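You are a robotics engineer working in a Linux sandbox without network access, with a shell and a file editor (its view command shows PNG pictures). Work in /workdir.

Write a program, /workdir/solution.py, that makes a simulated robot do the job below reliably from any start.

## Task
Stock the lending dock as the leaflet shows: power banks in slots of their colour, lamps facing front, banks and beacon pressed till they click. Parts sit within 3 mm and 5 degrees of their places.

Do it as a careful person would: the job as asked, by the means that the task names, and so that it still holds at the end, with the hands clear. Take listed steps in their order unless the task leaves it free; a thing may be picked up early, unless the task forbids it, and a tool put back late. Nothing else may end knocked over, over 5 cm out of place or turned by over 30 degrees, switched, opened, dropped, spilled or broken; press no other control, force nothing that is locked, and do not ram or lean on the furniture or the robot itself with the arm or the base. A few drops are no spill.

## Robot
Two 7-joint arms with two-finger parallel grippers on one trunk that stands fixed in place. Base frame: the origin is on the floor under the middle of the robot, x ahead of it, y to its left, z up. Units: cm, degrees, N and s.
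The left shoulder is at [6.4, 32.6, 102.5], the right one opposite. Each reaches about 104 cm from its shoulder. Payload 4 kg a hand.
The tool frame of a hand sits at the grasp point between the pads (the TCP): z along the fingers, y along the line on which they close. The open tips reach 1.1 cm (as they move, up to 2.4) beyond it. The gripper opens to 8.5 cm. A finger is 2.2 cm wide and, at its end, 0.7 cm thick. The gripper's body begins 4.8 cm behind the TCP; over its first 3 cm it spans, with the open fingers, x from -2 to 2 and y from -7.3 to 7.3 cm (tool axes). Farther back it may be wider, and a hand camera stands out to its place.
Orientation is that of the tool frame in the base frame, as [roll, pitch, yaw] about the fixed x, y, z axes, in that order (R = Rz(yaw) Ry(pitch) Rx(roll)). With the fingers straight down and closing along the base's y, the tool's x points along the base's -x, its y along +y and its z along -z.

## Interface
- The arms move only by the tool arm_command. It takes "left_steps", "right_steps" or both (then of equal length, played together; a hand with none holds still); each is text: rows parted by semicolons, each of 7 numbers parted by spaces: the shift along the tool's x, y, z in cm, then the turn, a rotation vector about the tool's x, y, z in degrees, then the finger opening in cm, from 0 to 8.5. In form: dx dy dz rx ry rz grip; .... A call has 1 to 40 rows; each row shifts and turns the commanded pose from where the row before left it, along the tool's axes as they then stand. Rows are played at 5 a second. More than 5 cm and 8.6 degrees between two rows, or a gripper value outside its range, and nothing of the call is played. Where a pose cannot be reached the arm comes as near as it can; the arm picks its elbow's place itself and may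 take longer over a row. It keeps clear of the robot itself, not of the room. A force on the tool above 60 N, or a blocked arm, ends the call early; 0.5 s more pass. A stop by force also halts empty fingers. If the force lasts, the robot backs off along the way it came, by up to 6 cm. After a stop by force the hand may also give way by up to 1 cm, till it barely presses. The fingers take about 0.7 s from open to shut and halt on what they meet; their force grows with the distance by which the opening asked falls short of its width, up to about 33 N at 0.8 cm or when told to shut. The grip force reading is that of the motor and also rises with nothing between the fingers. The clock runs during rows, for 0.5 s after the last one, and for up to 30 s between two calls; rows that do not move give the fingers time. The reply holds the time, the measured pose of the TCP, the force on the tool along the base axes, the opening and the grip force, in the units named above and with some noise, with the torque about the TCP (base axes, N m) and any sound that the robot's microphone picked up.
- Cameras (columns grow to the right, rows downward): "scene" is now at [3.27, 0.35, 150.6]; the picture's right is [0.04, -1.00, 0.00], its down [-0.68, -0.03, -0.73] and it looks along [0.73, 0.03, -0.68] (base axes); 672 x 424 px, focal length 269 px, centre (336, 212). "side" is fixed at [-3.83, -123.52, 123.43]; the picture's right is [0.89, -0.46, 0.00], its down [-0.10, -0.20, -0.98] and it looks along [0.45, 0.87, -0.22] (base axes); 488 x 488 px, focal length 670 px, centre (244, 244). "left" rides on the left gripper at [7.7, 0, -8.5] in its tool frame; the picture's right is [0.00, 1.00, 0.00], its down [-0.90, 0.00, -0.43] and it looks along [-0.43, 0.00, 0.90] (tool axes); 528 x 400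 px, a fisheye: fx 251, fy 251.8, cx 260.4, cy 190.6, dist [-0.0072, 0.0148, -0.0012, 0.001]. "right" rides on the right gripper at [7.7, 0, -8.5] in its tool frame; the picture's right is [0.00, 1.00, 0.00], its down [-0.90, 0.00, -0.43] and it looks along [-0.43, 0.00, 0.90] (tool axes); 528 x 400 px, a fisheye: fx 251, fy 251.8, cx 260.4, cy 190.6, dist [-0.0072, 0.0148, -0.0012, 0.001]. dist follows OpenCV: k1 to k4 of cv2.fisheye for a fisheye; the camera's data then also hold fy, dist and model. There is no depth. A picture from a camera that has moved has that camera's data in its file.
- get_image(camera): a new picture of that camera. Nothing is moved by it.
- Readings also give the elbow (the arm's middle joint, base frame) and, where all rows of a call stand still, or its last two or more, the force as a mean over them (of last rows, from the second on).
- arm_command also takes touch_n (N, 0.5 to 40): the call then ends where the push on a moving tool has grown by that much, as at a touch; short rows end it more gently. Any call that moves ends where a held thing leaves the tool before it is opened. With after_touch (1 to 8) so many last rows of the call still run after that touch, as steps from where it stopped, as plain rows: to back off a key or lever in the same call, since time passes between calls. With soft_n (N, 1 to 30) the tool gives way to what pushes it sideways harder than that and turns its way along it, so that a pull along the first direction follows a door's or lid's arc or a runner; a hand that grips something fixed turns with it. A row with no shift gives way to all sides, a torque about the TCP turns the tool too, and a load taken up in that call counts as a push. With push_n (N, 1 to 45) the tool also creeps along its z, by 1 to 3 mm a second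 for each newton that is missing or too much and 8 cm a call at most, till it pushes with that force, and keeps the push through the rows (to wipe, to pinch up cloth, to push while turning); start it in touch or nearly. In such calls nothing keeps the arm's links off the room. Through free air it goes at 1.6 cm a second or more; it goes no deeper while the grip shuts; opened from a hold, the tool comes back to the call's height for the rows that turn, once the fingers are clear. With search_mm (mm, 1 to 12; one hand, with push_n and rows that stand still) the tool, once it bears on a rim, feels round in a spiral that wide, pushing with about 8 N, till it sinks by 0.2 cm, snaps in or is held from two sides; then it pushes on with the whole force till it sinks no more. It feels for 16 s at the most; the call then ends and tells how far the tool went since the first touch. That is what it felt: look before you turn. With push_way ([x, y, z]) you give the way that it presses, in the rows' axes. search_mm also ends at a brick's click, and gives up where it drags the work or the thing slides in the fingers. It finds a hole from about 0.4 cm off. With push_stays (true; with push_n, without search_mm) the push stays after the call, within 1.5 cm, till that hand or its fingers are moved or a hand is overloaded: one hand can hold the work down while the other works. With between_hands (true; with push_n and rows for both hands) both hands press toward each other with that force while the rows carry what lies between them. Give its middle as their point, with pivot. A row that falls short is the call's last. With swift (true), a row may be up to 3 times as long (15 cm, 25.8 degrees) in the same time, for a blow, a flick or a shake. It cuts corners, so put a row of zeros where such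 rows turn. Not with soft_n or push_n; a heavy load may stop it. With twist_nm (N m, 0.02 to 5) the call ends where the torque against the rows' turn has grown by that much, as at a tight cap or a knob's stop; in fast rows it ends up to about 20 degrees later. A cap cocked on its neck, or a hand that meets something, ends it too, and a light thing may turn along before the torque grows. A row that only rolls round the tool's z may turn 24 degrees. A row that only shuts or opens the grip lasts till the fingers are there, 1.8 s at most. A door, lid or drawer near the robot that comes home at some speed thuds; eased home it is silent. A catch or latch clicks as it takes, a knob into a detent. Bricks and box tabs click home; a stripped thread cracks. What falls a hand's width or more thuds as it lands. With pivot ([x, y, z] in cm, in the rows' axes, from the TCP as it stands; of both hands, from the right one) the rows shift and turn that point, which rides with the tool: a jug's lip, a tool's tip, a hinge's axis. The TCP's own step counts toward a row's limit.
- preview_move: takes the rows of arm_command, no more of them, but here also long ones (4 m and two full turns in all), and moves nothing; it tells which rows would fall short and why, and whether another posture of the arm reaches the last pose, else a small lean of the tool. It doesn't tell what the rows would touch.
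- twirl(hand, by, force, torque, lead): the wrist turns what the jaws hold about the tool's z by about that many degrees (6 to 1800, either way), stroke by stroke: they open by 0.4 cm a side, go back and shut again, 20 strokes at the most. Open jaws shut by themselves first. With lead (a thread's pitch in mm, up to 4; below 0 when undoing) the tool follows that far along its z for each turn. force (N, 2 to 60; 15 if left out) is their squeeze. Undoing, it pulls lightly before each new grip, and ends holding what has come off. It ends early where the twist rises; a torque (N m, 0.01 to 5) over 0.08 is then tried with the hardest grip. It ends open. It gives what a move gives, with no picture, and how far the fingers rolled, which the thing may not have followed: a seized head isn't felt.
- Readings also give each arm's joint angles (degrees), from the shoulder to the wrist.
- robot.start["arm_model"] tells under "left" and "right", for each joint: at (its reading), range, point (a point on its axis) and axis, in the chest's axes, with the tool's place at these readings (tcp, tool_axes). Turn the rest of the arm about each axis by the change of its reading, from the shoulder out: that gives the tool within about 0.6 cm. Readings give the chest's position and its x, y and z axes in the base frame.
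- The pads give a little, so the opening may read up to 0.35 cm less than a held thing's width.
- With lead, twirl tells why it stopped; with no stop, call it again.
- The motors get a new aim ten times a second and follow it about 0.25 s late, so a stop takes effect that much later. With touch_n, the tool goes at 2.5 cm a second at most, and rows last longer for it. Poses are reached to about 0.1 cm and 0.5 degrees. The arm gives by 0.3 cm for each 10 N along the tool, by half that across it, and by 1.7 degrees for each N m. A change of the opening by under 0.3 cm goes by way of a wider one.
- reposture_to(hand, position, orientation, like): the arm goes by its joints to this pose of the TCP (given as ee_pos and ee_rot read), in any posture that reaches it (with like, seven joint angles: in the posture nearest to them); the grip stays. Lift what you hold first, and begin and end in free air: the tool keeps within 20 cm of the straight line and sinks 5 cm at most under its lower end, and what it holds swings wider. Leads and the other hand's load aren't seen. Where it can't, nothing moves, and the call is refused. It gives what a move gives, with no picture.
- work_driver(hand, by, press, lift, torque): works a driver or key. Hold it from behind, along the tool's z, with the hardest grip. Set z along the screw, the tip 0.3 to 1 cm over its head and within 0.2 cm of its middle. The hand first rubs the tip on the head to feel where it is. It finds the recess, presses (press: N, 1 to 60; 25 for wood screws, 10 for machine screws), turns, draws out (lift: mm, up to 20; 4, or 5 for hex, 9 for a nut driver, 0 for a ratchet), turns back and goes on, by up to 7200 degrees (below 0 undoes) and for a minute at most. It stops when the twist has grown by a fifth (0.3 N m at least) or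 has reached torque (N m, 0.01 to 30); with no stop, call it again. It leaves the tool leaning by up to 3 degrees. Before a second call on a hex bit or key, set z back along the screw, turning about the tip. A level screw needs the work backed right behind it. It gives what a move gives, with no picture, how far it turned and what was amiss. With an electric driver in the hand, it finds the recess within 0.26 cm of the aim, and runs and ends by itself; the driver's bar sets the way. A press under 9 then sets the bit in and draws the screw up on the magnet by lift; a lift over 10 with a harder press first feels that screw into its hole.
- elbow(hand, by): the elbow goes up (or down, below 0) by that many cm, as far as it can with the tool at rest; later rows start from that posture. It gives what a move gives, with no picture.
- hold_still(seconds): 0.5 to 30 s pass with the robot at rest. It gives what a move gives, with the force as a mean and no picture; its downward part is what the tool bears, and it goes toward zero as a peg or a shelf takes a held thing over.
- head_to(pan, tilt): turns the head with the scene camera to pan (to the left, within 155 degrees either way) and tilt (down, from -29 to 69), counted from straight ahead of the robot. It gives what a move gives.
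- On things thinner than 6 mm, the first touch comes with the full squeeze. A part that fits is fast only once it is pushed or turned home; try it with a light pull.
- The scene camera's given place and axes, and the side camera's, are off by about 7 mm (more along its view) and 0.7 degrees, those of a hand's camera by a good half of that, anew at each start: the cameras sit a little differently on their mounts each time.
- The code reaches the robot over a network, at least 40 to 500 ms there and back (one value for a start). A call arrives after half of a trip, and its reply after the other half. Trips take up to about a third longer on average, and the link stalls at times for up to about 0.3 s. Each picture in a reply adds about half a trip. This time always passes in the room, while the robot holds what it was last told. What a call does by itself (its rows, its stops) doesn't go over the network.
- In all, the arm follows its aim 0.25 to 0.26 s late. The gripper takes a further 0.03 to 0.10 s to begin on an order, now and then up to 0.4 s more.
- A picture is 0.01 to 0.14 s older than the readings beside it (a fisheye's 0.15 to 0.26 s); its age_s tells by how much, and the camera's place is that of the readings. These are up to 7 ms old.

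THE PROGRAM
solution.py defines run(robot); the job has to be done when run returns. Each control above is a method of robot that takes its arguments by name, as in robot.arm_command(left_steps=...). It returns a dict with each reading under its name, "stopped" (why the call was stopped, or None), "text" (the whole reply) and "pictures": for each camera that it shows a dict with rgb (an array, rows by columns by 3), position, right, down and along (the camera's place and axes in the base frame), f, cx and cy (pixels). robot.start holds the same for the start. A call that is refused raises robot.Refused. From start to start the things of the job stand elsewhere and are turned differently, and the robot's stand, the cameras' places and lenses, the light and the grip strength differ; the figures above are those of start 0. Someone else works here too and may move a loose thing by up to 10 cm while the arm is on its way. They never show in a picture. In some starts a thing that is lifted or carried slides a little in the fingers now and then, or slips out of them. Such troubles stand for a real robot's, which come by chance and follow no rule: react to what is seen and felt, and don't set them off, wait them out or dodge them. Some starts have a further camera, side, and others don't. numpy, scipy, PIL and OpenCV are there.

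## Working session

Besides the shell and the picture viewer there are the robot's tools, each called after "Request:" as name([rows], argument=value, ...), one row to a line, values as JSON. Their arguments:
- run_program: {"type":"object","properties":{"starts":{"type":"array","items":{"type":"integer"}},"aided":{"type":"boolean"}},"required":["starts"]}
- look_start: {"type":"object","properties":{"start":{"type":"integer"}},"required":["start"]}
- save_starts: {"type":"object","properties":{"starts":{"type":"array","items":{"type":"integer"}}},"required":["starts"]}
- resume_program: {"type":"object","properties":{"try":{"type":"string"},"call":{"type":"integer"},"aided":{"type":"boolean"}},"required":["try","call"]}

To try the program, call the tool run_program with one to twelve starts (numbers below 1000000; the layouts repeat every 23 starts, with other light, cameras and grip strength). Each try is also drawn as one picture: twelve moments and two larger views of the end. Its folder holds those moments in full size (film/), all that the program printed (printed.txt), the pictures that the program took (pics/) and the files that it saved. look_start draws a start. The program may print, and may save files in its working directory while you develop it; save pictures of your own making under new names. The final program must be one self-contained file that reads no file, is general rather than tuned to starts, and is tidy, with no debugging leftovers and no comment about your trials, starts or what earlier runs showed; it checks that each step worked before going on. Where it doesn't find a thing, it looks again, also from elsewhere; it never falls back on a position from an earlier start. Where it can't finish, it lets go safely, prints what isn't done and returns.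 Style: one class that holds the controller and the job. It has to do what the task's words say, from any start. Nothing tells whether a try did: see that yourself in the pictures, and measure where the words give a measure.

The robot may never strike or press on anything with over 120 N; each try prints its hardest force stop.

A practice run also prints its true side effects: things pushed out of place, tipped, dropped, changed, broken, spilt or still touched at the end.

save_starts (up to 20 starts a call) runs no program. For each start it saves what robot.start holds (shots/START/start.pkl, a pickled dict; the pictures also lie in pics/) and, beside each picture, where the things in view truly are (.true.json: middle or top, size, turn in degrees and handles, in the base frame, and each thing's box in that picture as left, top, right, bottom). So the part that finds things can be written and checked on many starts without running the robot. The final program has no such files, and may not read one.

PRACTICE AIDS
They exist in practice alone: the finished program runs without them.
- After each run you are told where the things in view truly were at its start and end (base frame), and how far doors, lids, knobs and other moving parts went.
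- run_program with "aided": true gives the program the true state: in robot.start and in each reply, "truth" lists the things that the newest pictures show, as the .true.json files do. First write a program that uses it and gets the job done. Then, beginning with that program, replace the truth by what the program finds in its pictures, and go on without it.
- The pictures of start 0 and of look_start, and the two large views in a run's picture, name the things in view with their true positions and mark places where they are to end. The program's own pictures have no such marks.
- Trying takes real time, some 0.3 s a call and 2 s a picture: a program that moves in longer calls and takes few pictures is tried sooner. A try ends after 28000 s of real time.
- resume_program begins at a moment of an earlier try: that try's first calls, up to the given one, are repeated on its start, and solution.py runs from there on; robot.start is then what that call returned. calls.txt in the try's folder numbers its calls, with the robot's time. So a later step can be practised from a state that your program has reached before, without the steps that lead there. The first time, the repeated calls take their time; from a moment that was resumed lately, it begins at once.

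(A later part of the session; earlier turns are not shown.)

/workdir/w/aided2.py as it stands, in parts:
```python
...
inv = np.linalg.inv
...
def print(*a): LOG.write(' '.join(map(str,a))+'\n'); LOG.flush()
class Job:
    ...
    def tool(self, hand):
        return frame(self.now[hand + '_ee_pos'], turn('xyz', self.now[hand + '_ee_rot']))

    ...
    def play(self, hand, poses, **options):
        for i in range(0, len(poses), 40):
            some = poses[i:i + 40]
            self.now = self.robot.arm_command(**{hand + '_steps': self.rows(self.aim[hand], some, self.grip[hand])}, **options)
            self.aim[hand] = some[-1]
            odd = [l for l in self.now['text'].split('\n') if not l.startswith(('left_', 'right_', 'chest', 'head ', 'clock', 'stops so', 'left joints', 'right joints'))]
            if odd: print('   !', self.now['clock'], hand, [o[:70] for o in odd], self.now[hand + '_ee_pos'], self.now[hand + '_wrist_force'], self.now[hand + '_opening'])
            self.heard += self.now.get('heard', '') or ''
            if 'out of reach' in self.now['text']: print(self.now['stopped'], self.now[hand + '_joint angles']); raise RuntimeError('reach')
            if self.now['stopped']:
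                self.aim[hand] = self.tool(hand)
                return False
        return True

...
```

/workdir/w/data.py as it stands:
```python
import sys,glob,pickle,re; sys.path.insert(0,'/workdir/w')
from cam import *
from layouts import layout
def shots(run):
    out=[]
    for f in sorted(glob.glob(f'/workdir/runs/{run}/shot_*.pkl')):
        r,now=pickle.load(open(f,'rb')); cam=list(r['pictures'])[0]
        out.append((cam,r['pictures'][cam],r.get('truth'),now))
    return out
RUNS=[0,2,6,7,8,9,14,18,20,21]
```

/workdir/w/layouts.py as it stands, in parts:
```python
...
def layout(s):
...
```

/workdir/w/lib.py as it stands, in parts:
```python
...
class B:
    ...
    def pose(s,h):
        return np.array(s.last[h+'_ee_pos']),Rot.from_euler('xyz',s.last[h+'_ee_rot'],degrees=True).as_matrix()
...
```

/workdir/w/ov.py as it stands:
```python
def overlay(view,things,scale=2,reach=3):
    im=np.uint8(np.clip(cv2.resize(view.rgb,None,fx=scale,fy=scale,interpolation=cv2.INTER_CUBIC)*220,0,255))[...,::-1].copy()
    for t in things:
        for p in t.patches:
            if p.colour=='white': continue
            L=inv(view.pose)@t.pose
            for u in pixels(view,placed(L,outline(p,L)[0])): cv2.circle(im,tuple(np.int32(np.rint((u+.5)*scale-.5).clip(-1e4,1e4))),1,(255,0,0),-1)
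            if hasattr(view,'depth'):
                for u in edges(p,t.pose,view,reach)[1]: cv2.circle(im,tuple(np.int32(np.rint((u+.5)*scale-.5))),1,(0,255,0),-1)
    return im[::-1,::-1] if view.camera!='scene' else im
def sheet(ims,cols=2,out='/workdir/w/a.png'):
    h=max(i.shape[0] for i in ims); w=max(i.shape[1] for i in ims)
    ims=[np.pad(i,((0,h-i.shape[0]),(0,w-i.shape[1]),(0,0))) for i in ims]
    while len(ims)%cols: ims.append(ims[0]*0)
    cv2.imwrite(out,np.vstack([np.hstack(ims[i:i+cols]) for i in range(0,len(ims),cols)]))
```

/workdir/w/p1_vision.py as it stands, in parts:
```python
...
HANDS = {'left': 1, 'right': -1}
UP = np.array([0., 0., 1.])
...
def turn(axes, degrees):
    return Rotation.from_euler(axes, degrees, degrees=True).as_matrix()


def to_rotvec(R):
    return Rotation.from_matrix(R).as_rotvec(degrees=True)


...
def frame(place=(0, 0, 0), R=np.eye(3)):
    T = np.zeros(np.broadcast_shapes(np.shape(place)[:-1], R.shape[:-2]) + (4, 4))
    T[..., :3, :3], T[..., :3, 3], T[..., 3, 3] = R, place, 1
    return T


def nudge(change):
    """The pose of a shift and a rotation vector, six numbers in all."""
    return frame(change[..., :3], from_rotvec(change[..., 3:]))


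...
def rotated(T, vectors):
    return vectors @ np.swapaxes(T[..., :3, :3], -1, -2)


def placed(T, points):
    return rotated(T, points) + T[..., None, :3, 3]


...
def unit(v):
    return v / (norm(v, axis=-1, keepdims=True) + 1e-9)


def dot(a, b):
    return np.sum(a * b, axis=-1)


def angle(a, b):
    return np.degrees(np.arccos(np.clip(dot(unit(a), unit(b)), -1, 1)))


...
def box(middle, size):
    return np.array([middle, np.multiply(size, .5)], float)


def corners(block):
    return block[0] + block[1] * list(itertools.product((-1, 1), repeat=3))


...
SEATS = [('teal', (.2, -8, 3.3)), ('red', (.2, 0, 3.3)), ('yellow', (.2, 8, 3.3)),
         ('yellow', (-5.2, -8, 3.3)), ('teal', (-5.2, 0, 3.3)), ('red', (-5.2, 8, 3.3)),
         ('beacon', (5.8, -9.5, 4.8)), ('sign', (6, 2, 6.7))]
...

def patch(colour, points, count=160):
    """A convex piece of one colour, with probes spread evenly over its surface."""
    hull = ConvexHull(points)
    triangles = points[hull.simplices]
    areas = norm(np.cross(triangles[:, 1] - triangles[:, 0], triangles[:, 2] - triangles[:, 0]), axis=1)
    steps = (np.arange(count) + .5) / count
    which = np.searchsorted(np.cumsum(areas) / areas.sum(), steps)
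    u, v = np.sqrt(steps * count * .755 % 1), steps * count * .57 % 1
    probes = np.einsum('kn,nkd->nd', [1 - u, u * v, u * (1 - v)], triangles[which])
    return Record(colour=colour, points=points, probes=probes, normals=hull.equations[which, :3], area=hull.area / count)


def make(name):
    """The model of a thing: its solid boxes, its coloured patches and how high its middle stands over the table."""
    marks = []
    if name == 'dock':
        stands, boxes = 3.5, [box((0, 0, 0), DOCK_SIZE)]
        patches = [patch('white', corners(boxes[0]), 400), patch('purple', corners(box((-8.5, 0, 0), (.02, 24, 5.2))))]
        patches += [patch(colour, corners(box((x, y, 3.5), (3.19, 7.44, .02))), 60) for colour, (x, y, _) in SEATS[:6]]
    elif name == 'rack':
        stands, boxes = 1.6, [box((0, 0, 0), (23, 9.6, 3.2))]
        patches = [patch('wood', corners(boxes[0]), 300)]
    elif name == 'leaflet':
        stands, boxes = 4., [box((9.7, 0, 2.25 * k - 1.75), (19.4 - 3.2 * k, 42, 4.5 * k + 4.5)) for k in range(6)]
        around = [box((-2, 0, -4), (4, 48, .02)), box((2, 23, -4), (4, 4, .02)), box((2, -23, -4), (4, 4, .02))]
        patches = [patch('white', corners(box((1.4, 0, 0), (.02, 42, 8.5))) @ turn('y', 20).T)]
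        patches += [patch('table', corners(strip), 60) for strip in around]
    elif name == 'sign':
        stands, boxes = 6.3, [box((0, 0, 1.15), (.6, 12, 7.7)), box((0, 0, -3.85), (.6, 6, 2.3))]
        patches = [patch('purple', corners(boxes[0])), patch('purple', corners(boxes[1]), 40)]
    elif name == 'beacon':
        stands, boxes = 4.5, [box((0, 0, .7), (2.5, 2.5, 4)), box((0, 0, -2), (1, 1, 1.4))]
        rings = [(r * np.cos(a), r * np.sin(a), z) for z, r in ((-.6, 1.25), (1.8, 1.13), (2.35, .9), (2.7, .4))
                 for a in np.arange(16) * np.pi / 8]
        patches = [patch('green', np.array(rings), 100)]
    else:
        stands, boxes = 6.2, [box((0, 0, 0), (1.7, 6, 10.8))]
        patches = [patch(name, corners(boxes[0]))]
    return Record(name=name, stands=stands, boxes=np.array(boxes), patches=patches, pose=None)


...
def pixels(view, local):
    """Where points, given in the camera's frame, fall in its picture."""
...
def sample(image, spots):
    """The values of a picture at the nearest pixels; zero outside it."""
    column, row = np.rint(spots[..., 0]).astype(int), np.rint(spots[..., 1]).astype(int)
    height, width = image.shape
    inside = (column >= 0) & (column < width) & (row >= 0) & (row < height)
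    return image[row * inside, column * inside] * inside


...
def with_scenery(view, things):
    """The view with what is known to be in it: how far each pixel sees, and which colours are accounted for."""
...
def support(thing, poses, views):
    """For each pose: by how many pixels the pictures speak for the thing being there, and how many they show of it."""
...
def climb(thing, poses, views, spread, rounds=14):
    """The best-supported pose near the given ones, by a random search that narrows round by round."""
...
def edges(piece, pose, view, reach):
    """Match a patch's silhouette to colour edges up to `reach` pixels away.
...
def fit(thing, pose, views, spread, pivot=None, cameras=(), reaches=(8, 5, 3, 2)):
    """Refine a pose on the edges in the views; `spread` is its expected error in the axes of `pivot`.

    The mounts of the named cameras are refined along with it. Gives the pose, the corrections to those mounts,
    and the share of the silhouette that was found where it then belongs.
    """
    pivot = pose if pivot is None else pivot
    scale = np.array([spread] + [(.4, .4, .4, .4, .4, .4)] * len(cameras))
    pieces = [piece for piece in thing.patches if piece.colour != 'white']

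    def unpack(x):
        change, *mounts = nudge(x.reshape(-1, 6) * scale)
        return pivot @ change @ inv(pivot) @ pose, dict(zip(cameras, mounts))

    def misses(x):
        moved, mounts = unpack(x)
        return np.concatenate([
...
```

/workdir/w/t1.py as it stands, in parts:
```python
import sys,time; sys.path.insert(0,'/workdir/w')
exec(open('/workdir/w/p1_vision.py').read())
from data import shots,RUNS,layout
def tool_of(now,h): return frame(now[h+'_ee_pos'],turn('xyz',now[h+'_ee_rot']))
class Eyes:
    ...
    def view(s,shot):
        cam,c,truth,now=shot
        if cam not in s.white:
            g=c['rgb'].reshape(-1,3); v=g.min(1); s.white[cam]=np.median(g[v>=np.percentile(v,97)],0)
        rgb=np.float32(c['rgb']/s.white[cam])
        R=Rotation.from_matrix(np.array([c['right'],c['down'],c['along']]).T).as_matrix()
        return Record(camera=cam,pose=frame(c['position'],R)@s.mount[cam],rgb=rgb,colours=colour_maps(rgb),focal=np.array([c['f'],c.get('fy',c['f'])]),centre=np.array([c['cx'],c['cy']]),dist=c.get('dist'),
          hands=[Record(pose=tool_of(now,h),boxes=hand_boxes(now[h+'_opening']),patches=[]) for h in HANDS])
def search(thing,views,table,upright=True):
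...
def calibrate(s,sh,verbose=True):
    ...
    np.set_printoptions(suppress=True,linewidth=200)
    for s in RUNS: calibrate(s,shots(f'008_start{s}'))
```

```bash
cd /workdir && cat > w/t2.py <<'E'
__name__='x'
exec(open('/workdir/w/t1.py').read())
from scipy.optimize import least_squares
np.set_printoptions(suppress=True,linewidth=200)
for s in (2,0):
    sh=shots(f'008_start{s}'); E,V,dock=calibrate(s,sh,False); d,_,_=layout(s)
    Dt=frame((*d,77.5))
    for cam in HANDS:
        for i,x in enumerate(sh):
            if x[0]==cam and (i<9 or 9<i<22 and (i-9)%4 in (1,2,3)):
                v=with_scenery(E.view(x),[]); M=[]
                for k,p in enumerate(dock.patches[2:]):
                    if i>=9 and k<=(i-9)//4: continue
                    pts,f,n,c=edges(p,dock.pose,v,4)
                    if len(pts)>20: M.append((pts,f,n))
                pts,f,n=map(np.concatenate,zip(*M))
                res=lambda y: dot(pixels(v,placed(inv(v.pose)@Dt@nudge(np.r_[y[:2],0,0,0,y[2]]),pts))-f,n)
                r=least_squares(res,np.zeros(3),loss='cauchy',f_scale=.5)
                C=inv(tool_of(x[3],cam))@v.pose@inv(E.mount[cam])
                print(s,cam[0],i,np.round(r.x,2),f'mad {np.median(abs(r.fun)):.3f} mean {np.median(r.fun):.2f}',np.round(C[:3,3],2),np.round(to_rotvec(C[:3,:3]),2),x[1]['age_s'],x[3][cam+'_joint angles'])
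E
python3 w/t2.py
```

```text
2 l 1 [0.06 0.01 0.24] mad 0.165 mean 0.13 [ 7.61  0.04 -8.33] [-19.96 -20.08  88.31] 0.201 [8.3, 51.3, -38.9, 49.8, 32.2, 74.7, 132.2]
2 l 2 [ 0.07 -0.03  0.17] mad 0.159 mean 0.13 [ 7.65 -0.02 -8.32] [-19.86 -20.02  88.31] 0.203 [19.7, 36.4, -15.2, 76.0, 23.7, 52.9, 37.5]
2 l 3 [0.1  0.05 0.27] mad 0.148 mean 0.10 [ 7.72 -0.05 -8.35] [-19.92 -19.95  88.36] 0.201 [17.4, 30.3, -4.0, 89.8, -8.3, 36.2, -25.1]
2 l 4 [0.11 0.02 0.17] mad 0.184 mean 0.10 [ 7.73  0.08 -8.36] [-20.12 -20.    88.44] 0.18 [15.5, 53.3, 10.3, 39.6, -28.4, 84.8, -97.7]
2 l 18 [0.18 0.02 0.08] mad 0.115 mean 0.07 [ 7.74  0.01 -8.37] [-19.87 -19.91  88.37] 0.181 [19.9, 54.3, 7.0, 42.1, -4.7, 79.3, -15.5]
2 l 19 [ 0.18 -0.03 -0.11] mad 0.153 mean 0.02 [ 7.75 -0.03 -8.39] [-19.97 -19.82  88.34] 0.196 [20.3, 54.5, 7.2, 44.8, -4.4, 76.5, -15.6]
2 l 20 [ 0.16 -0.01  0.08] mad 0.077 mean 0.07 [ 7.74 -0.01 -8.41] [-19.94 -19.88  88.39] 0.176 [20.7, 54.0, 8.8, 41.9, -5.6, 80.0, -15.2]
2 r 5 [ 0.03 -0.02  0.26] mad 0.215 mean 0.21 [ 7.68 -0.04 -8.46] [-20.   -20.01  88.33] 0.232 [13.6, 58.2, -56.5, 44.8, 50.4, 77.4, 139.9]
2 r 6 [ 0.03 -0.07  0.15] mad 0.184 mean 0.18 [ 7.74  0.   -8.45] [-19.88 -20.    88.33] 0.232 [39.3, 47.8, -3.5, 52.8, 17.5, 65.0, -126.6]
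2 r 7 [ 0.07 -0.06  0.16] mad 0.202 mean 0.20 [ 7.69  0.03 -8.45] [-19.95 -19.99  88.33] 0.234 [10.2, 39.8, -34.2, 80.8, 29.5, 41.8, -41.3]
2 r 8 [ 0.05 -0.03  0.19] mad 0.269 mean 0.25 [ 7.66 -0.02 -8.46] [-20.11 -19.96  88.33] 0.246 [-1.6, 61.5, -61.1, 48.0, 34.7, 73.9, 53.3]
2 r 10 [ 0.01 -0.05  0.31] mad 0.247 mean 0.24 [ 7.72 -0.03 -8.5 ] [-20.09 -20.08  88.32] 0.237 [10.4, 63.6, -62.7, 46.3, 64.3, 81.5, 128.7]
2 r 11 [-0.   -0.06  0.33] mad 0.304 mean 0.29 [ 7.72 -0.05 -8.47] [-20.09 -20.04  88.33] 0.227 [9.5, 64.2, -62.1, 48.7, 64.6, 79.0, 127.4]
2 r 12 [-0.   -0.12  0.3 ] mad 0.256 mean 0.24 [ 7.7  -0.08 -8.4 ] [-20.06 -20.07  88.34] 0.233 [10.6, 62.4, -60.2, 46.2, 61.9, 80.6, 129.6]
2 r 14 [ 0.08 -0.15  0.29] mad 0.205 mean 0.21 [ 7.7   0.04 -8.52] [-19.9  -19.94  88.32] 0.221 [26.3, 58.4, -28.8, 41.8, 39.4, 69.6, -48.3]
2 r 15 [ 0.04 -0.13 -0.06] mad 0.164 mean 0.15 [ 7.68  0.05 -8.53] [-19.89 -19.9   88.35] 0.231 [25.6, 59.4, -30.2, 43.2, 41.1, 68.4, -49.6]
2 r 16 [ 0.14 -0.11  0.25] mad 0.240 mean 0.17 [ 7.66  0.04 -8.38] [-19.94 -19.92  88.33] 0.221 [26.4, 58.2, -28.8, 41.1, 39.0, 70.6, -47.9]
0 l 1 [-0.04  0.01 -0.65] mad 0.151 mean 0.03 [ 7.75  0.02 -8.38] [-20.04 -20.03  88.37] 0.227 [12.4, 54.1, -38.9, 42.3, 31.1, 86.5, 132.9]
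0 l 2 [-0.04  0.02 -0.73] mad 0.149 mean 0.03 [ 7.65  0.07 -8.38] [-19.93 -20.05  88.45] 0.22 [20.2, 31.2, -17.7, 85.9, 26.3, 49.8, 31.8]
0 l 3 [-0.05 -0.02 -0.7 ] mad 0.141 mean 0.02 [ 7.62 -0.03 -8.4 ] [-19.93 -19.93  88.41] 0.224 [17.5, 25.0, -6.6, 99.6, -6.5, 31.3, -27.8]
0 l 4 [-0.07  0.01 -0.65] mad 0.141 mean 0.05 [ 7.73 -0.08 -8.34] [-20.06 -20.    88.45] 0.227 [17.7, 44.2, 9.2, 58.1, -26.9, 75.7, -94.7]
0 l 18 [-0.16 -0.02 -0.66] mad 0.114 mean 0.02 [ 7.78  0.01 -8.36] [-20.   -20.08  88.36] 0.225 [3.3, 47.3, -36.4, 66.6, 33.5, 66.3, 139.9]
0 l 19 [-0.17 -0.02 -0.63] mad 0.099 mean 0.05 [ 7.76  0.01 -8.39] [-20.07 -20.    88.4 ] 0.218 [3.5, 48.2, -35.7, 67.7, 34.3, 64.6, 139.3]
0 l 20 [-0.13 -0.11 -0.61] mad 0.098 mean -0.03 [ 7.78  0.01 -8.39] [-20.03 -20.08  88.42] 0.237 [3.4, 47.0, -36.3, 65.7, 33.4, 67.4, 140.3]
0 r 5 [ 0.03 -0.01 -0.7 ] mad 0.194 mean -0.01 [ 7.66  0.02 -8.43] [-20.04 -20.03  88.35] 0.211 [14.1, 56.2, -56.8, 48.6, 48.3, 79.6, 136.6]
0 r 6 [ 0.03  0.   -0.77] mad 0.252 mean -0.01 [ 7.66 -0.02 -8.44] [-19.96 -20.01  88.44] 0.227 [43.5, 41.7, -0.5, 64.3, 15.9, 60.1, -129.8]
0 r 7 [ 0.01  0.   -0.72] mad 0.232 mean -0.03 [ 7.7  -0.   -8.42] [-19.94 -19.97  88.41] 0.207 [13.4, 33.5, -30.6, 90.6, 27.2, 36.6, -44.4]
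0 r 8 [ 0.02  0.01 -0.73] mad 0.277 mean -0.03 [ 7.7   0.04 -8.44] [-20.04 -19.99  88.44] 0.223 [-1.4, 58.3, -59.4, 53.5, 31.9, 74.5, 50.0]
0 r 10 [ 0.18  0.06 -0.78] mad 0.303 mean -0.15 [ 7.65  0.02 -8.44] [-20.01 -20.01  88.4 ] 0.206 [10.6, 62.6, -61.4, 45.1, 55.1, 87.9, 130.7]
0 r 11 [ 0.16  0.13 -0.82] mad 0.477 mean -0.27 [ 7.65 -0.01 -8.43] [-20.04 -19.98  88.39] 0.223 [9.9, 63.4, -60.9, 47.1, 55.2, 85.7, 130.0]
0 r 12 [ 0.16  0.02 -0.8 ] mad 0.250 mean -0.07 [ 7.68  0.   -8.45] [-20.07 -20.04  88.38] 0.208 [10.7, 62.1, -60.6, 45.1, 54.3, 87.9, 131.2]
0 r 14 [-0.03  0.15 -0.68] mad 0.160 mean -0.13 [ 7.71 -0.02 -8.45] [-19.99 -19.94  88.38] 0.21 [26.1, 54.5, -28.5, 48.7, 34.7, 70.5, -50.1]
0 r 15 [ 0.01  0.14 -0.51] mad 0.111 mean -0.11 [ 7.7  -0.03 -8.43] [-19.96 -19.94  88.44] 0.229 [26.4, 55.6, -27.8, 48.9, 34.7, 69.9, -50.8]
0 r 16 [-0.01  0.02 -0.76] mad 0.159 mean -0.02 [ 7.74  0.   -8.45] [-19.93 -20.01  88.44] 0.208 [26.5, 54.5, -28.3, 47.5, 34.3, 72.0, -49.7]
```

```bash
cd /workdir && python3 - <<'E'
s=open('w/p1_vision.py').read()
s=s.replace("def patch(colour, points, count=160):\n    \"\"\"A convex piece of one colour, with probes spread evenly over its surface.\"\"\"",
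"def patch(colour, points, count=160, crisp=True):\n    \"\"\"A convex piece of one colour, with probes spread over its surface; a crisp one has edges to measure by.\"\"\"")
s=s.replace("return Record(colour=colour, points=points, probes=probes, normals=hull.equations[which, :3], area=hull.area / count)",
"return Record(colour=colour, points=points, crisp=crisp, probes=probes, normals=hull.equations[which, :3],\n                  area=hull.area / count)")
s=s.replace("""patches = [patch('white', corners(boxes[0]), 400), patch('purple', corners(box((-8.5, 0, 0), (.02, 24, 5.2))))]""",
"""label = box((-8.5, 0, 0), (.02, 24, 5.2))
        patches = [patch('white', corners(boxes[0]), 400, False), patch('purple', corners(label), 100, False)]""")
s=s.replace("pieces = [piece for piece in thing.patches if piece.colour != 'white']","pieces = [piece for piece in thing.patches if piece.crisp]")
s=s.replace("""        patches = [patch(name, corners(boxes[0]))]
""","""        patches = [patch(name, corners(boxes[0]))]
        marks = [box((-.85, 0, 3.85), (0, 4.8, 1.7)), box((0, 0, 5.4), (.8, 2, 0))]
""")
s=s.replace("patches=patches, pose=None)","patches=patches, marks=marks, pose=None)")
s+='''

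def marked(thing, pose, views):
    """How strongly the pictures show a bank's lamps and socket where this pose puts them; below zero, they don't."""
    score = 0
    for view, (middle, half) in itertools.product(views, thing.marks):
        local_pose = inv(view.pose) @ pose
        local = placed(local_pose, middle + half * np.random.default_rng(0).uniform(-1, 1, (150, 3)))
        distance, spots = norm(local, axis=1), pixels(view, local)
        squarely = -rotated(local_pose, np.sign(middle) * (half == 0)) @ unit(local.mean(0))
        in_sight = distance < sample(view.depth, spots) + .3
        width = 2 * half[half > 0].min() * squarely * view.focal[0] / distance.mean()
        if width > 2.5 and in_sight.mean() > .8:
            dark, bright = np.percentile(sample(view.rgb.max(2), spots[in_sight]), (4, 96))
            score += width * (.65 - dark / bright)
    return score
'''
open('w/p1_vision.py','w').write(s)
s=open('w/ov.py').read().replace("if p.colour=='white': continue","if not p.crisp: continue")
open('w/ov.py','w').write(s)
E
cat > w/t3.py <<'E'
__name__='x'
exec(open('/workdir/w/t1.py').read()); exec(open('/workdir/w/ov.py').read())
np.set_printoptions(suppress=True,linewidth=200)
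import pickle
TN={'sign':'dock sign','beacon':'ready beacon','rack':'rack','leaflet':'leaflet'}
def err(T,name,th):
    c=[t for t in th if TN.get(name,name+' power') in t['name']]
    if not c: return np.round([*T[:3,3],to_rotvec(T[:3,:3])[2]],1)
    t=min(c,key=lambda t:norm(t['centre']-T[:3,3])); D=inv(frame(t['centre'],turn('z',t['yaw']+90)))@T
    return np.round([*D[:3,3],to_rotvec(D[:3,:3])[2]],2)
for s in (eval(sys.argv[1]) if len(sys.argv)>1 else RUNS):
    sh=shots(f'008_start{s}'); E,V,dock=calibrate(s,sh,False); d,items,th=layout(s)
    table=dock.pose[2,3]-3.5; known=[dock]; t0=time.time(); out=[]
    for name in ['rack','rack','leaflet','sign','beacon','red','red','teal','teal','yellow','yellow']:
        t=make(name); W=[with_scenery(v,known) for v in V]
        t.pose=search(t,W,table); v,n=support(t,t.pose[None],W)
        out.append([err(t.pose,name,th),np.round(v/n,2)[0]]); known.append(t)
    print(s,round(time.time()-t0,1))
    for t,o in zip(known[1:],out):
        if t.name!='leaflet':
            W=[with_scenery(v,[k for k in known if k is not t]) for v in V[1:]]
            t.pose,_,q=fit(t,t.pose,W,(.5,.5,.1,.1,.1,5),reaches=(5,3,2))
            o+=[err(t.pose,t.name,th),round(q,2),np.round([marked(t,t.pose@frame(R=turn('z',a)),W) for a in (0,180)],1)]
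        print('  ',t.name,*o)
    pickle.dump((E.mount,E.white,known),open(f'/workdir/w/cal{s}.pkl','wb'))
E
python3 w/t3.py "[0,18,21]"
```

```text
0 47.6
   rack [ 12.1  -53.76   0.07  12.91] 0.63 [ 12.12 -53.88  -0.02  13.31] 0.96 [0 0]
   rack [ 0.33  0.25  0.07 -0.24] 0.65 [ 0.26  0.29  0.12 -0.41] 0.98 [0 0]
   leaflet [ 86.   14.6  78.1 -10.4] 0.53
   sign [ 0.31 -0.24  0.07 -1.11] 0.86 [ 0.25 -0.06  0.09 -0.86] 0.79 [0 0]
   beacon [ -0.39  -0.16   0.07 -32.32] 0.9 [ -0.34   0.03   0.09 -32.22] 0.92 [0 0]
   red [-0.14 -0.1   0.07 -2.53] 0.79 [-0.32  0.   -0.04  1.01] 0.94 [6.2 1.8]
   red [ 0.23 -0.14  0.07  5.97] 0.86 [ 0.24  0.24  0.04 -0.6 ] 0.98 [1.  1.1]
   teal [  0.24   0.07   0.07 178.12] 0.82 [   0.29   -0.14   -0.01 -179.87] 0.93 [3.  2.4]
   teal [ 0.5   0.05  0.07 -4.06] 0.88 [ 0.25  0.2   0.02 -1.37] 0.92 [1.6 2. ]
   yellow [-0.47  0.16  0.07  1.22] 0.83 [-0.38 -0.08 -0.02  1.42] 0.92 [12.8  4. ]
   yellow [   0.04    0.2     0.07 -169.19] 0.83 [   0.19   -0.4     0.03 -171.57] 0.67 [0.3 0.3]
18 46.2
   rack [ 0.05  0.21 -0.09 -0.04] 0.6 [-0.05 -0.07 -0.16 -0.45] 0.96 [0 0]
   rack [-0.93  0.   -0.09 -0.82] 0.51 [ 0.11  0.15 -0.14 -0.26] 0.97 [0 0]
   leaflet [84.9 14.7 77.9  5.4] 0.52
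   sign [ 0.06 -0.26 -0.09 -1.65] 0.87 [ 0.07 -0.1  -0.11 -0.96] 0.74 [0 0]
   beacon [-0.02  0.25 -0.09 22.2 ] 0.58 [-0.07  0.03 -0.09 22.4 ] 0.88 [0 0]
   red [ 0.13 -0.21 -0.09  2.44] 0.83 [ 0.09  0.11 -0.22 -1.43] 0.95 [6.1 3.5]
   red [ 0.08  0.1  -0.09 -1.71] 0.82 [ 0.05 -0.01 -0.21  0.35] 0.94 [6.8 2.6]
   teal [ 0.1  -0.03 -0.09 -0.72] 0.85 [ 0.11 -0.02 -0.18 -2.06] 0.96 [14.7  4.3]
   teal [  0.02  -0.18  -0.09 178.8 ] 0.63 [  0.06   0.1   -0.26 179.11] 0.78 [1.3 1.9]
   yellow [ 0.08 -0.03 -0.09  1.71] 0.84 [ 0.03 -0.06 -0.2   1.21] 0.93 [13.4  5.2]
   yellow [  -0.03    0.11   -0.09 -173.11] 0.82 [ -0.14  -0.25  -0.27 179.43] 0.91 [4.2 6.2]
21 47.0
   rack [-19.6  -50.01  -0.02   2.34] 0.65 [-19.63 -50.04  -0.07   2.92] 0.97 [0 0]
   rack [ 0.3   0.2  -0.02  0.7 ] 0.46 [ 0.17  0.2   0.04 -0.16] 0.94 [0 0]
   leaflet [ 96.1 -13.   78.    1.2] 0.64
   sign [-0.11 -0.1  -0.02 -0.45] 0.8 [-0.   -0.13 -0.   -0.79] 0.71 [0 0]
   beacon [ -0.39  -0.28  -0.02 -59.51] 0.79 [ -0.27  -0.06  -0.01 -58.29] 0.87 [0 0]
   red [ 0.07 -0.03 -0.02  2.85] 0.86 [ 0.08  0.09 -0.08 -1.76] 0.97 [2. 1.]
   red [-0.28  0.05 -0.02 -2.23] 0.84 [-0.15  0.06 -0.07 -1.95] 0.92 [ 0.8 -0.5]
   teal [ 0.24  0.21 -0.02  2.73] 0.84 [ 0.14  0.14 -0.1  -2.17] 0.99 [7.8 1. ]
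   teal [  0.46   0.2   -0.02 172.22] 0.51 [  0.2   -0.02  -0.06 177.04] 0.75 [0.  1.4]
   yellow [  -0.07    0.2    -0.02 -178.79] 0.94 [ -0.08  -0.2   -0.09 179.42] 0.91 [3.  3.1]
   yellow [-0.09  0.07 -0.02 -0.38] 0.88 [-0.15 -0.06 -0.06 -0.56] 0.93 [2.9 2.1]
```

```bash
cd /workdir && python3 - <<'E'
import pickle,numpy as np
from scipy.spatial.transform import Rotation as Ro
np.set_printoptions(suppress=True,linewidth=200)
for s in range(23):
    r=pickle.load(open(f'shots/{s}/start.pkl','rb')); o=[]
    for h in ('left','right'):
        R=Ro.from_euler('xyz',r[h+'_ee_rot'],degrees=True).as_matrix(); c=r['pictures'][h]
        o+=[np.round(r[h+'_ee_pos']),np.round(r[h+'_joint angles']).astype(int)]
    print(s,*o,np.round(R.T@(c['position']-r[h+'_ee_pos']),2),r['pictures']['scene']['f'],r['pictures']['left']['f'])
E
```

```text
0 [ 46.  30. 110.] [133 -44  75  85  44 104 129] [ 33. -55. 109.] [ -27    5   13   93   -1   82 -140] [ 7.64  0.01 -8.46] 269.3 251.0
1 [ 45.  11. 110.] [ 12  20 -27  74   9  88 143] [ 52. -26. 103.] [-23  31 -54  81  25  80 149] [ 7.72 -0.04 -8.44] 291.4 251.0
2 [ 37.  69. 103.] [ -50   24   -1   80    0   76 -131] [ 50. -21. 102.] [-20  32 -58  83  27  79 141] [ 7.71 -0.03 -8.45] 267.5 251.0
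3 [ 48.  26. 103.] [-19  21 -40  89  14  75 157] [ 44. -15. 108.] [ -2  19 -40  82  12  84 142] [ 7.66 -0.02 -8.46] 262.1 251.0
4 [ 53.  35. 102.] [  32   30   57   83  -25   80 -155] [ 45.  -7. 108.] [ 22  23 -18  71   7  86 141] [ 7.65 -0.04 -8.47] 266.5 251.0
5 [ 51.  18. 104.] [ -6  29 -40  77  18  80 146] [ 46. -29. 103.] [-44  39 -86  92  39  86 135] [ 7.69 -0.03 -8.46] 301.8 251.0
6 [ 52.  17. 103.] [ -5  31 -42  76  20  81 144] [ 45. -30. 108.] [-45  30 -80  86  30  88 145] [ 7.75 -0.02 -8.43] 321.4 251.0
7 [ 49.  24. 106.] [-27  32 -69  80  30  88 140] [ 50. -22. 103.] [-23  32 -60  84  27  81 142] [ 7.66 -0.02 -8.46] 343.3 251.0
8 [ 47.  27. 104.] [-38  33 -76  88  32  84 141] [ 50. -22. 103.] [-22  31 -59  83  27  81 142] [ 7.71 -0.03 -8.45] 256.6 251.0
9 [ 44.  14. 107.] [  5  18 -30  84   9  81 145] [ 48. -25. 103.] [-30  33 -70  86  31  82 140] [ 7.66 -0.03 -8.45] 271.0 251.0
10 [ 44.  14. 108.] [  0  18 -37  82  11  84 143] [ 49. -23. 103.] [-21  28 -54  84  23  79 146] [ 7.93 -0.03 -8.3 ] 288.2 251.0
11 [ 45.   9. 103.] [ 13  24 -29  82  12  77 138] [ 48. -25. 103.] [-31  33 -70  86  31  82 140] [ 7.72 -0.01 -8.45] 301.0 251.0
12 [ 49.  24. 104.] [ -6  20 -25  85   8  76 160] [ 42. -18. 108.] [-21  19 -60  86  17  84 141] [ 7.72  0.01 -8.46] 340.9 251.0
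13 [ 50.  22. 103.] [-24  36 -69  82  34  85 136] [ 49. -24. 105.] [-26  28 -60  83  24  82 146] [ 7.64 -0.05 -8.34] 286.0 251.0
14 [ 43.  15. 108.] [  9  16 -22  83   6  83 149] [ 45. -30. 105.] [-46  37 -87  91  37  88 138] [ 7.72  0.01 -8.45] 254.9 251.0
15 [ 45.   9. 106.] [ 18  22 -21  78   8  81 142] [ 49. -36. 101.] [  37   27   63   93  -24   75 -151] [ 7.7   0.02 -8.44] 310.7 251.0
16 [ 50.  21. 102.] [-16  30 -51  83  23  78 144] [ 49. -22. 104.] [-21  29 -56  82  24  81 144] [ 7.66  0.04 -8.44] 252.5 251.0
17 [ 44.  31. 111.] [  50   14   62   85  -12   88 -168] [ 44. -13. 108.] [  5  20 -33  80  10  83 143] [ 7.7  -0.02 -8.46] 278.9 251.0
18 [ 46.  30. 105.] [-44  34 -82  90  33  85 141] [ 45.  -9. 107.] [ 18  22 -22  75   8  84 141] [ 7.7  -0.03 -8.43] 311.5 251.0
19 [ 45.  30. 107.] [-43  26 -72  87  25  85 150] [ 51. -19. 102.] [-10  31 -46  80  22  78 144] [ 7.71 -0.05 -8.48] 276.0 251.0
20 [ 44.  61. 106.] [ -17   24   31   77  -12   82 -133] [ 46. -29. 108.] [-42  32 -81  85  32  90 142] [ 7.67  0.04 -8.46] 322.7 251.0
21 [ 45.  10. 107.] [ 12  22 -28  78  10  82 141] [ 28. -60. 110.] [ -53    5   -2   91    0   84 -129] [ 7.67  0.04 -8.43] 340.3 251.0
22 [ 49.  23. 105.] [ -8  22 -32  81  12  80 156] [ 50. -20. 101.] [-14  31 -50  84  24  76 143] [ 7.75 -0.03 -8.43] 291.1 251.0
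```

```bash
cd /workdir && cat > w/t4.py <<'E'
__name__='x'
exec(open('/workdir/w/t1.py').read()); exec(open('/workdir/w/ov.py').read())
np.set_printoptions(suppress=True,linewidth=200)
TN={'sign':'dock sign','beacon':'ready beacon'}
rnd=np.random.default_rng(1); ims=[]; R={}
for s in (eval(sys.argv[1]) if len(sys.argv)>1 else RUNS):
    sh=shots(f'008_start{s}'); E,V,dock=calibrate(s,sh,False); d,items,th=layout(s)
    known=[dock]; Dt=frame((*d,77.5)); D0=dock.pose
    for k,(name,place) in enumerate(SEATS):
        if 10+4*k+2>=len(sh): break
        x=sh[10+4*k]; hand=x[0]; part=make(name); tool=tool_of(x[3],hand)
        c=[t for t in x[2] if TN.get(name,name+' power') in t['name']]
        if not c: continue
        t=min(c,key=lambda t:norm(t['centre']-tool[:3,3])); T=frame(t['centre'],turn('z',t['yaw']+90 if name!='beacon' else 0))
        v=E.view(x); w=with_scenery(v,known[1:])
        dock.pose,_,qd=fit(dock,D0,[w],(.15,.15,.1,.01,.01,.2),reaches=(4,2))
        w=with_scenery(v,known); c=abs(T[:3,:3].T@tool[:3,1]).round()
        sp=np.r_[1-c,4*c]
        T0=T@nudge(rnd.normal(size=6)*sp*.5)
        T1=climb(part,T0[None],[w],sp*.6,rounds=12)
        T2,_,q=fit(part,T1,[w],sp*.5+.02,reaches=(5,3,2))
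        T3,_,q3=fit(part,T@nudge(rnd.normal(size=6)*sp*.08),[w],sp*.1+.02,reaches=(4,2))
        b=frame((0,0,part.boxes[:,0,2].min()-part.boxes[-1,1,2]))
        def e(A):
            A=inv(dock.pose)@A; B=inv(Dt)@T
            return np.round([*((A@b)[:3,3]-(B@b)[:3,3]),to_rotvec(A[:3,:3])@c],2)
        va=angle(v.pose[:3,3]-(T@b)[:3,3],UP)
        print(s,name[:3],f'va{va:3.0f} tilt',t['tilt'],f'{qd:.2f}',e(T1),e(T2),f'{q:.2f}',e(T3),f'{q3:.2f}')
        part.pose=T2; ims.append(overlay(w,[part])[100:700,330:730])
        part.pose=dock.pose@frame(place); known.append(part)
sheet(ims[:16:1][:8] if len(ims)<17 else ims[6:8]+ims[14:16]+ims[8:12],4)
E
python3 w/t4.py "[0,6,14,18,21]"
```

```text
0 tea va 25 tilt 0 0.93 [ 1.35  0.03  0.29 -7.32] [ 0.27  0.02 -0.14 -0.84] 0.58 [ 0.14  0.01 -0.26 -0.08] 0.86
0 red va 14 tilt 0 0.50 [-0.16 -0.07  0.5   2.77] [-0.04 -0.06 -0.26 -0.47] 0.87 [-0.07 -0.06 -0.22 -0.14] 0.86
0 yel va 29 tilt 0 0.91 [-0.67  0.03 -0.25  4.33] [ 0.    0.02 -0.15  1.  ] 0.70 [ 0.11  0.01 -0.13  0.11] 0.73
0 yel va 14 tilt 0 0.87 [-0.08 -0.12  0.17  1.18] [-0.14 -0.12 -0.24  0.21] 0.72 [-0.1  -0.12 -0.25 -0.06] 0.73
0 tea va 23 tilt 0 0.89 [-0.27 -0.03  0.19  1.44] [-0.19  0.01 -0.09  1.24] 0.61 [ 0.02 -0.   -0.04  0.1 ] 0.48
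0 red va 23 tilt 0 0.80 [-0.52 -0.04  0.16  4.91] [-0.21  0.   -0.17  1.21] 0.75 [-0.15 -0.   -0.18  0.77] 0.70
0 bea va 23 tilt 0 0.80 [ 0.94 -0.06  1.76 -3.29] [ 0.81 -0.06  1.71 -3.23] 0.46 [ 0.03 -0.07 -0.03 -0.52] 0.35
0 sig va 13 tilt 0 0.94 [-0.12 -1.61 -1.07 -0.64] [-0.14 -1.6  -1.05 -0.5 ] 0.20 [-0.17 -0.   -0.14 -0.07] 0.30
6 tea va 32 tilt 0 0.94 [ 0.48 -0.04 -0.17 -2.32] [ 0.19  0.   -0.16  0.45] 0.88 [ 0.14 -0.02 -0.08 -0.21] 0.68
6 red va 18 tilt 0 0.58 [-0.07  0.1   0.71  3.85] [-0.1   0.09 -0.12  0.38] 0.77 [-0.09  0.09 -0.18  0.04] 0.85
6 yel va 12 tilt 0 0.51 [0.1  0.13 0.3  0.84] [-0.04  0.12 -0.29 -0.24] 0.73 [-0.05  0.12 -0.3  -0.23] 0.72
6 yel va 23 tilt 0 0.89 [0.24 0.01 0.68 3.83] [-0.05  0.01  0.15  1.41] 0.72 [-0.1  -0.01 -0.07  0.29] 0.67
6 tea va 12 tilt 0 0.84 [-0.05  0.08 -0.34 -0.63] [-0.2   0.08 -0.31  0.58] 0.56 [-0.07  0.09 -0.28 -0.04] 0.50
6 red va 17 tilt 0 0.74 [-0.57  0.1   0.25  4.19] [-0.19  0.09 -0.09  0.53] 0.87 [-0.16  0.09 -0.1   0.29] 0.89
6 bea va 24 tilt 0 0.80 [0.36 0.05 1.5  4.77] [0.26 0.05 1.38 5.38] 0.69 [-0.13  0.05 -0.06  0.22] 0.42
6 sig va 24 tilt 0 0.76 [ 0.02 -1.72  1.   -8.24] [ 0.05 -1.96  1.16 -8.33] 0.37 [ 0.07 -0.08 -0.16  0.08] 0.37
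14 tea va 23 tilt 0 0.71 [-0.12 -0.03  0.47  2.6 ] [-0.1  -0.01 -0.22  0.17] 0.94 [-0.06 -0.01 -0.2  -0.02] 0.94
14 red va 20 tilt 0 0.57 [-0.46 -0.01  0.4   4.9 ] [-0.18  0.01 -0.22  0.5 ] 0.89 [-0.15  0.01 -0.21  0.3 ] 0.90
14 yel va 26 tilt 0 0.91 [-0.49  0.11  0.55 -1.2 ] [ 0.15  0.1  -0.08 -0.73] 0.69 [ 0.18  0.09 -0.15 -0.28] 0.87
14 yel va 15 tilt 0 0.88 [-0.   -0.04  0.22  1.46] [-0.1  -0.02 -0.38 -0.  ] 0.88 [-0.08 -0.01 -0.35 -0.02] 0.89
14 tea va 21 tilt 0 0.86 [-0.63  0.06  0.92  8.46] [-0.32  0.04 -0.02  2.13] 0.76 [-0.07  0.04 -0.17 -0.11] 0.79
14 red va 23 tilt 0 0.77 [ 0.37  0.08  0.13 -1.77] [-0.15  0.06 -0.18 -0.07] 0.90 [-0.14  0.06 -0.19 -0.22] 0.87
14 bea va 27 tilt 1 0.82 [ 0.32 -0.01  0.86  4.17] [ 0.25 -0.01  0.88  4.43] 0.70 [-0.02 -0.01 -0.28 -0.2 ] 0.62
14 sig va  3 tilt 0 0.88 [0.05 3.31 0.19 5.66] [ 0.03  3.36 -0.26  5.63] 0.62 [ 0.03  0.11 -0.16  0.13] 0.79
18 tea va 32 tilt 0 0.93 [ 0.5  -0.02 -0.16 -2.79] [ 0.19 -0.01 -0.23  0.15] 0.88 [ 0.15 -0.01 -0.2   0.28] 0.90
18 red va 12 tilt 0 0.44 [0.05 0.   0.67 0.1 ] [-0.09 -0.01 -0.25 -0.03] 0.75 [-0.06  0.01 -0.1   0.17] 0.68
18 yel va 23 tilt 0 0.55 [-0.77  0.04  0.67  7.88] [-0.38  0.04 -0.02  2.79] 0.69 [-0.08  0.03 -0.06 -0.39] 0.76
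18 yel va 18 tilt 0 0.90 [-0.16  0.03  0.61  3.43] [-0.18  0.03 -0.11  0.56] 0.77 [-0.13  0.03 -0.02  0.58] 0.70
18 tea va 23 tilt 0 0.88 [ 0.05  0.02 -0.36 -1.96] [-0.17  0.02 -0.32 -0.13] 0.80 [-0.2   0.03 -0.22  0.24] 0.79
18 red va 23 tilt 0 0.80 [-0.94  0.07  0.26  7.28] [-0.21  0.05 -0.11  1.33] 0.65 [-0.08  0.06 -0.11  0.49] 0.69
18 bea va 16 tilt 0 0.84 [ 0.28 -0.01  1.97  5.85] [ 0.26 -0.01  1.84  6.44] 0.54 [-0.   -0.01  0.13  0.66] 0.30
18 sig va  7 tilt 0 0.89 [-0.07 -0.35  0.67 -4.37] [-0.05 -0.19  0.14 -4.11] 0.64 [-0.05  0.13  0.03  0.5 ] 0.62
21 tea va 23 tilt 0 0.70 [-0.77 -0.03  0.77  7.64] [-0.15 -0.03 -0.2   0.11] 0.90 [-0.11 -0.03 -0.19 -0.04] 0.91
21 red va 18 tilt 0 0.57 [-0.2  -0.02  0.98  5.65] [-0.12 -0.01 -0.16  0.33] 0.92 [-0.11 -0.01 -0.23 -0.03] 0.95
21 yel va 12 tilt 0 0.54 [-0.23  0.05  0.65  3.39] [-0.17  0.05 -0.33  0.37] 0.81 [-0.06  0.06 -0.21  0.12] 0.67
21 yel va 18 tilt 0 0.88 [-1.26 -0.05  1.24 12.31] [-0.93 -0.04  0.64  8.  ] 0.34 [-0.15 -0.04 -0.07  0.67] 0.67
21 tea va 12 tilt 0 0.85 [-1.58  0.02  1.23 11.29] [-1.16  0.02  0.11  6.49] 0.24 [-0.18  0.04 -0.18  0.38] 0.41
21 red va 16 tilt 1 0.76 [-0.23  0.03  1.06  4.99] [-0.1   0.04 -0.23  0.22] 0.73 [ 0.03  0.04 -0.14 -0.21] 0.65
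21 bea va 23 tilt 2 0.77 [ 0.96 -0.02  1.95 -4.96] [ 0.81 -0.01  1.71 -4.88] 0.43 [ 0.02 -0.02  0.01  0.02] 0.50
21 sig va 24 tilt 0 0.70 [ -0.02   1.09   2.12 -10.51] [ -0.03   0.95   1.5  -10.33] 0.63 [-0.02  0.07  0.04  0.1 ] 0.70
```

View /workdir/w/a.png

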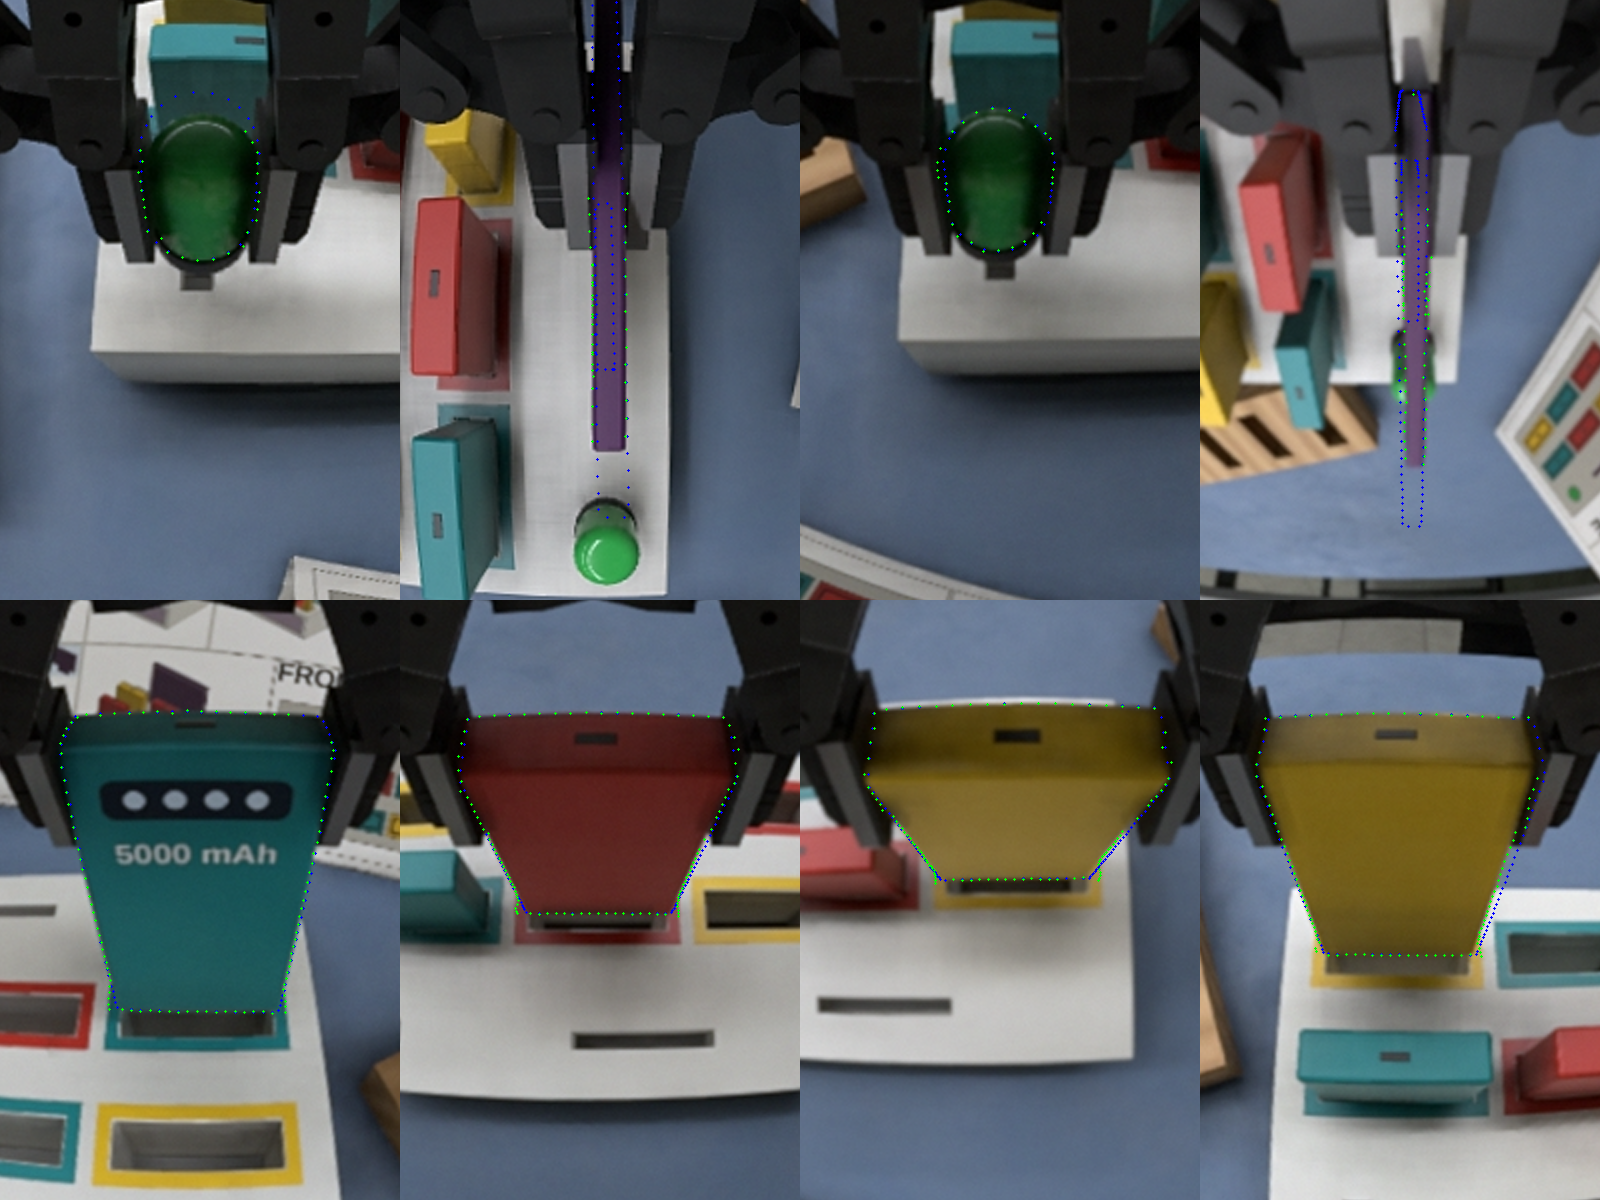

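```bash
cd /workdir && python3 -m cProfile -s tottime w/t3.py "[0]" | sed -n 13,34p | cut -c1-150
```

```text
         2572596 function calls (2557833 primitive calls) in 75.340 seconds

   Ordered by: internal time

   ncalls  tottime  percall  cumtime  percall filename:lineno(function)
    69213   28.843    0.000   28.843    0.000 {method 'reduce' of 'numpy.ufunc' objects}
      188   10.590    0.056   42.344    0.225 <string>:234(with_scenery)
    13952    7.507    0.001    8.981    0.001 <string>:189(pixels)
     6299    5.036    0.001    5.570    0.001 <string>:211(sample)
    22345    5.015    0.000    5.191    0.000 <string>:49(rotated)
      207    2.142    0.010   27.215    0.131 <string>:259(support)
    17775    1.502    0.000    3.658    0.000 <string>:53(placed)
     3774    1.464    0.000    3.974    0.001 <string>:219(outline)
    13927    1.232    0.000    1.600    0.000 _polynomial_impl.py:711(polyval)
    20251    0.907    0.000    3.692    0.000 _linalg.py:2623(norm)
    12464    0.903    0.000    3.695    0.000 <string>:66(dot)
     1657    0.869    0.001    0.869    0.001 _methods.py:98(_clip)
     7072    0.635    0.000    0.635    0.000 {built-in method builtins.abs}
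    18751    0.625    0.000    1.187    0.000 _linalg.py:557(inv)
    46924    0.607    0.000    0.607    0.000 {method 'astype' of 'numpy.ndarray' objects}
      188    0.453    0.002    0.942    0.005 <string>:200(rays)
     7571    0.366    0.000    1.104    0.000 numeric.py:1556(cross)
```

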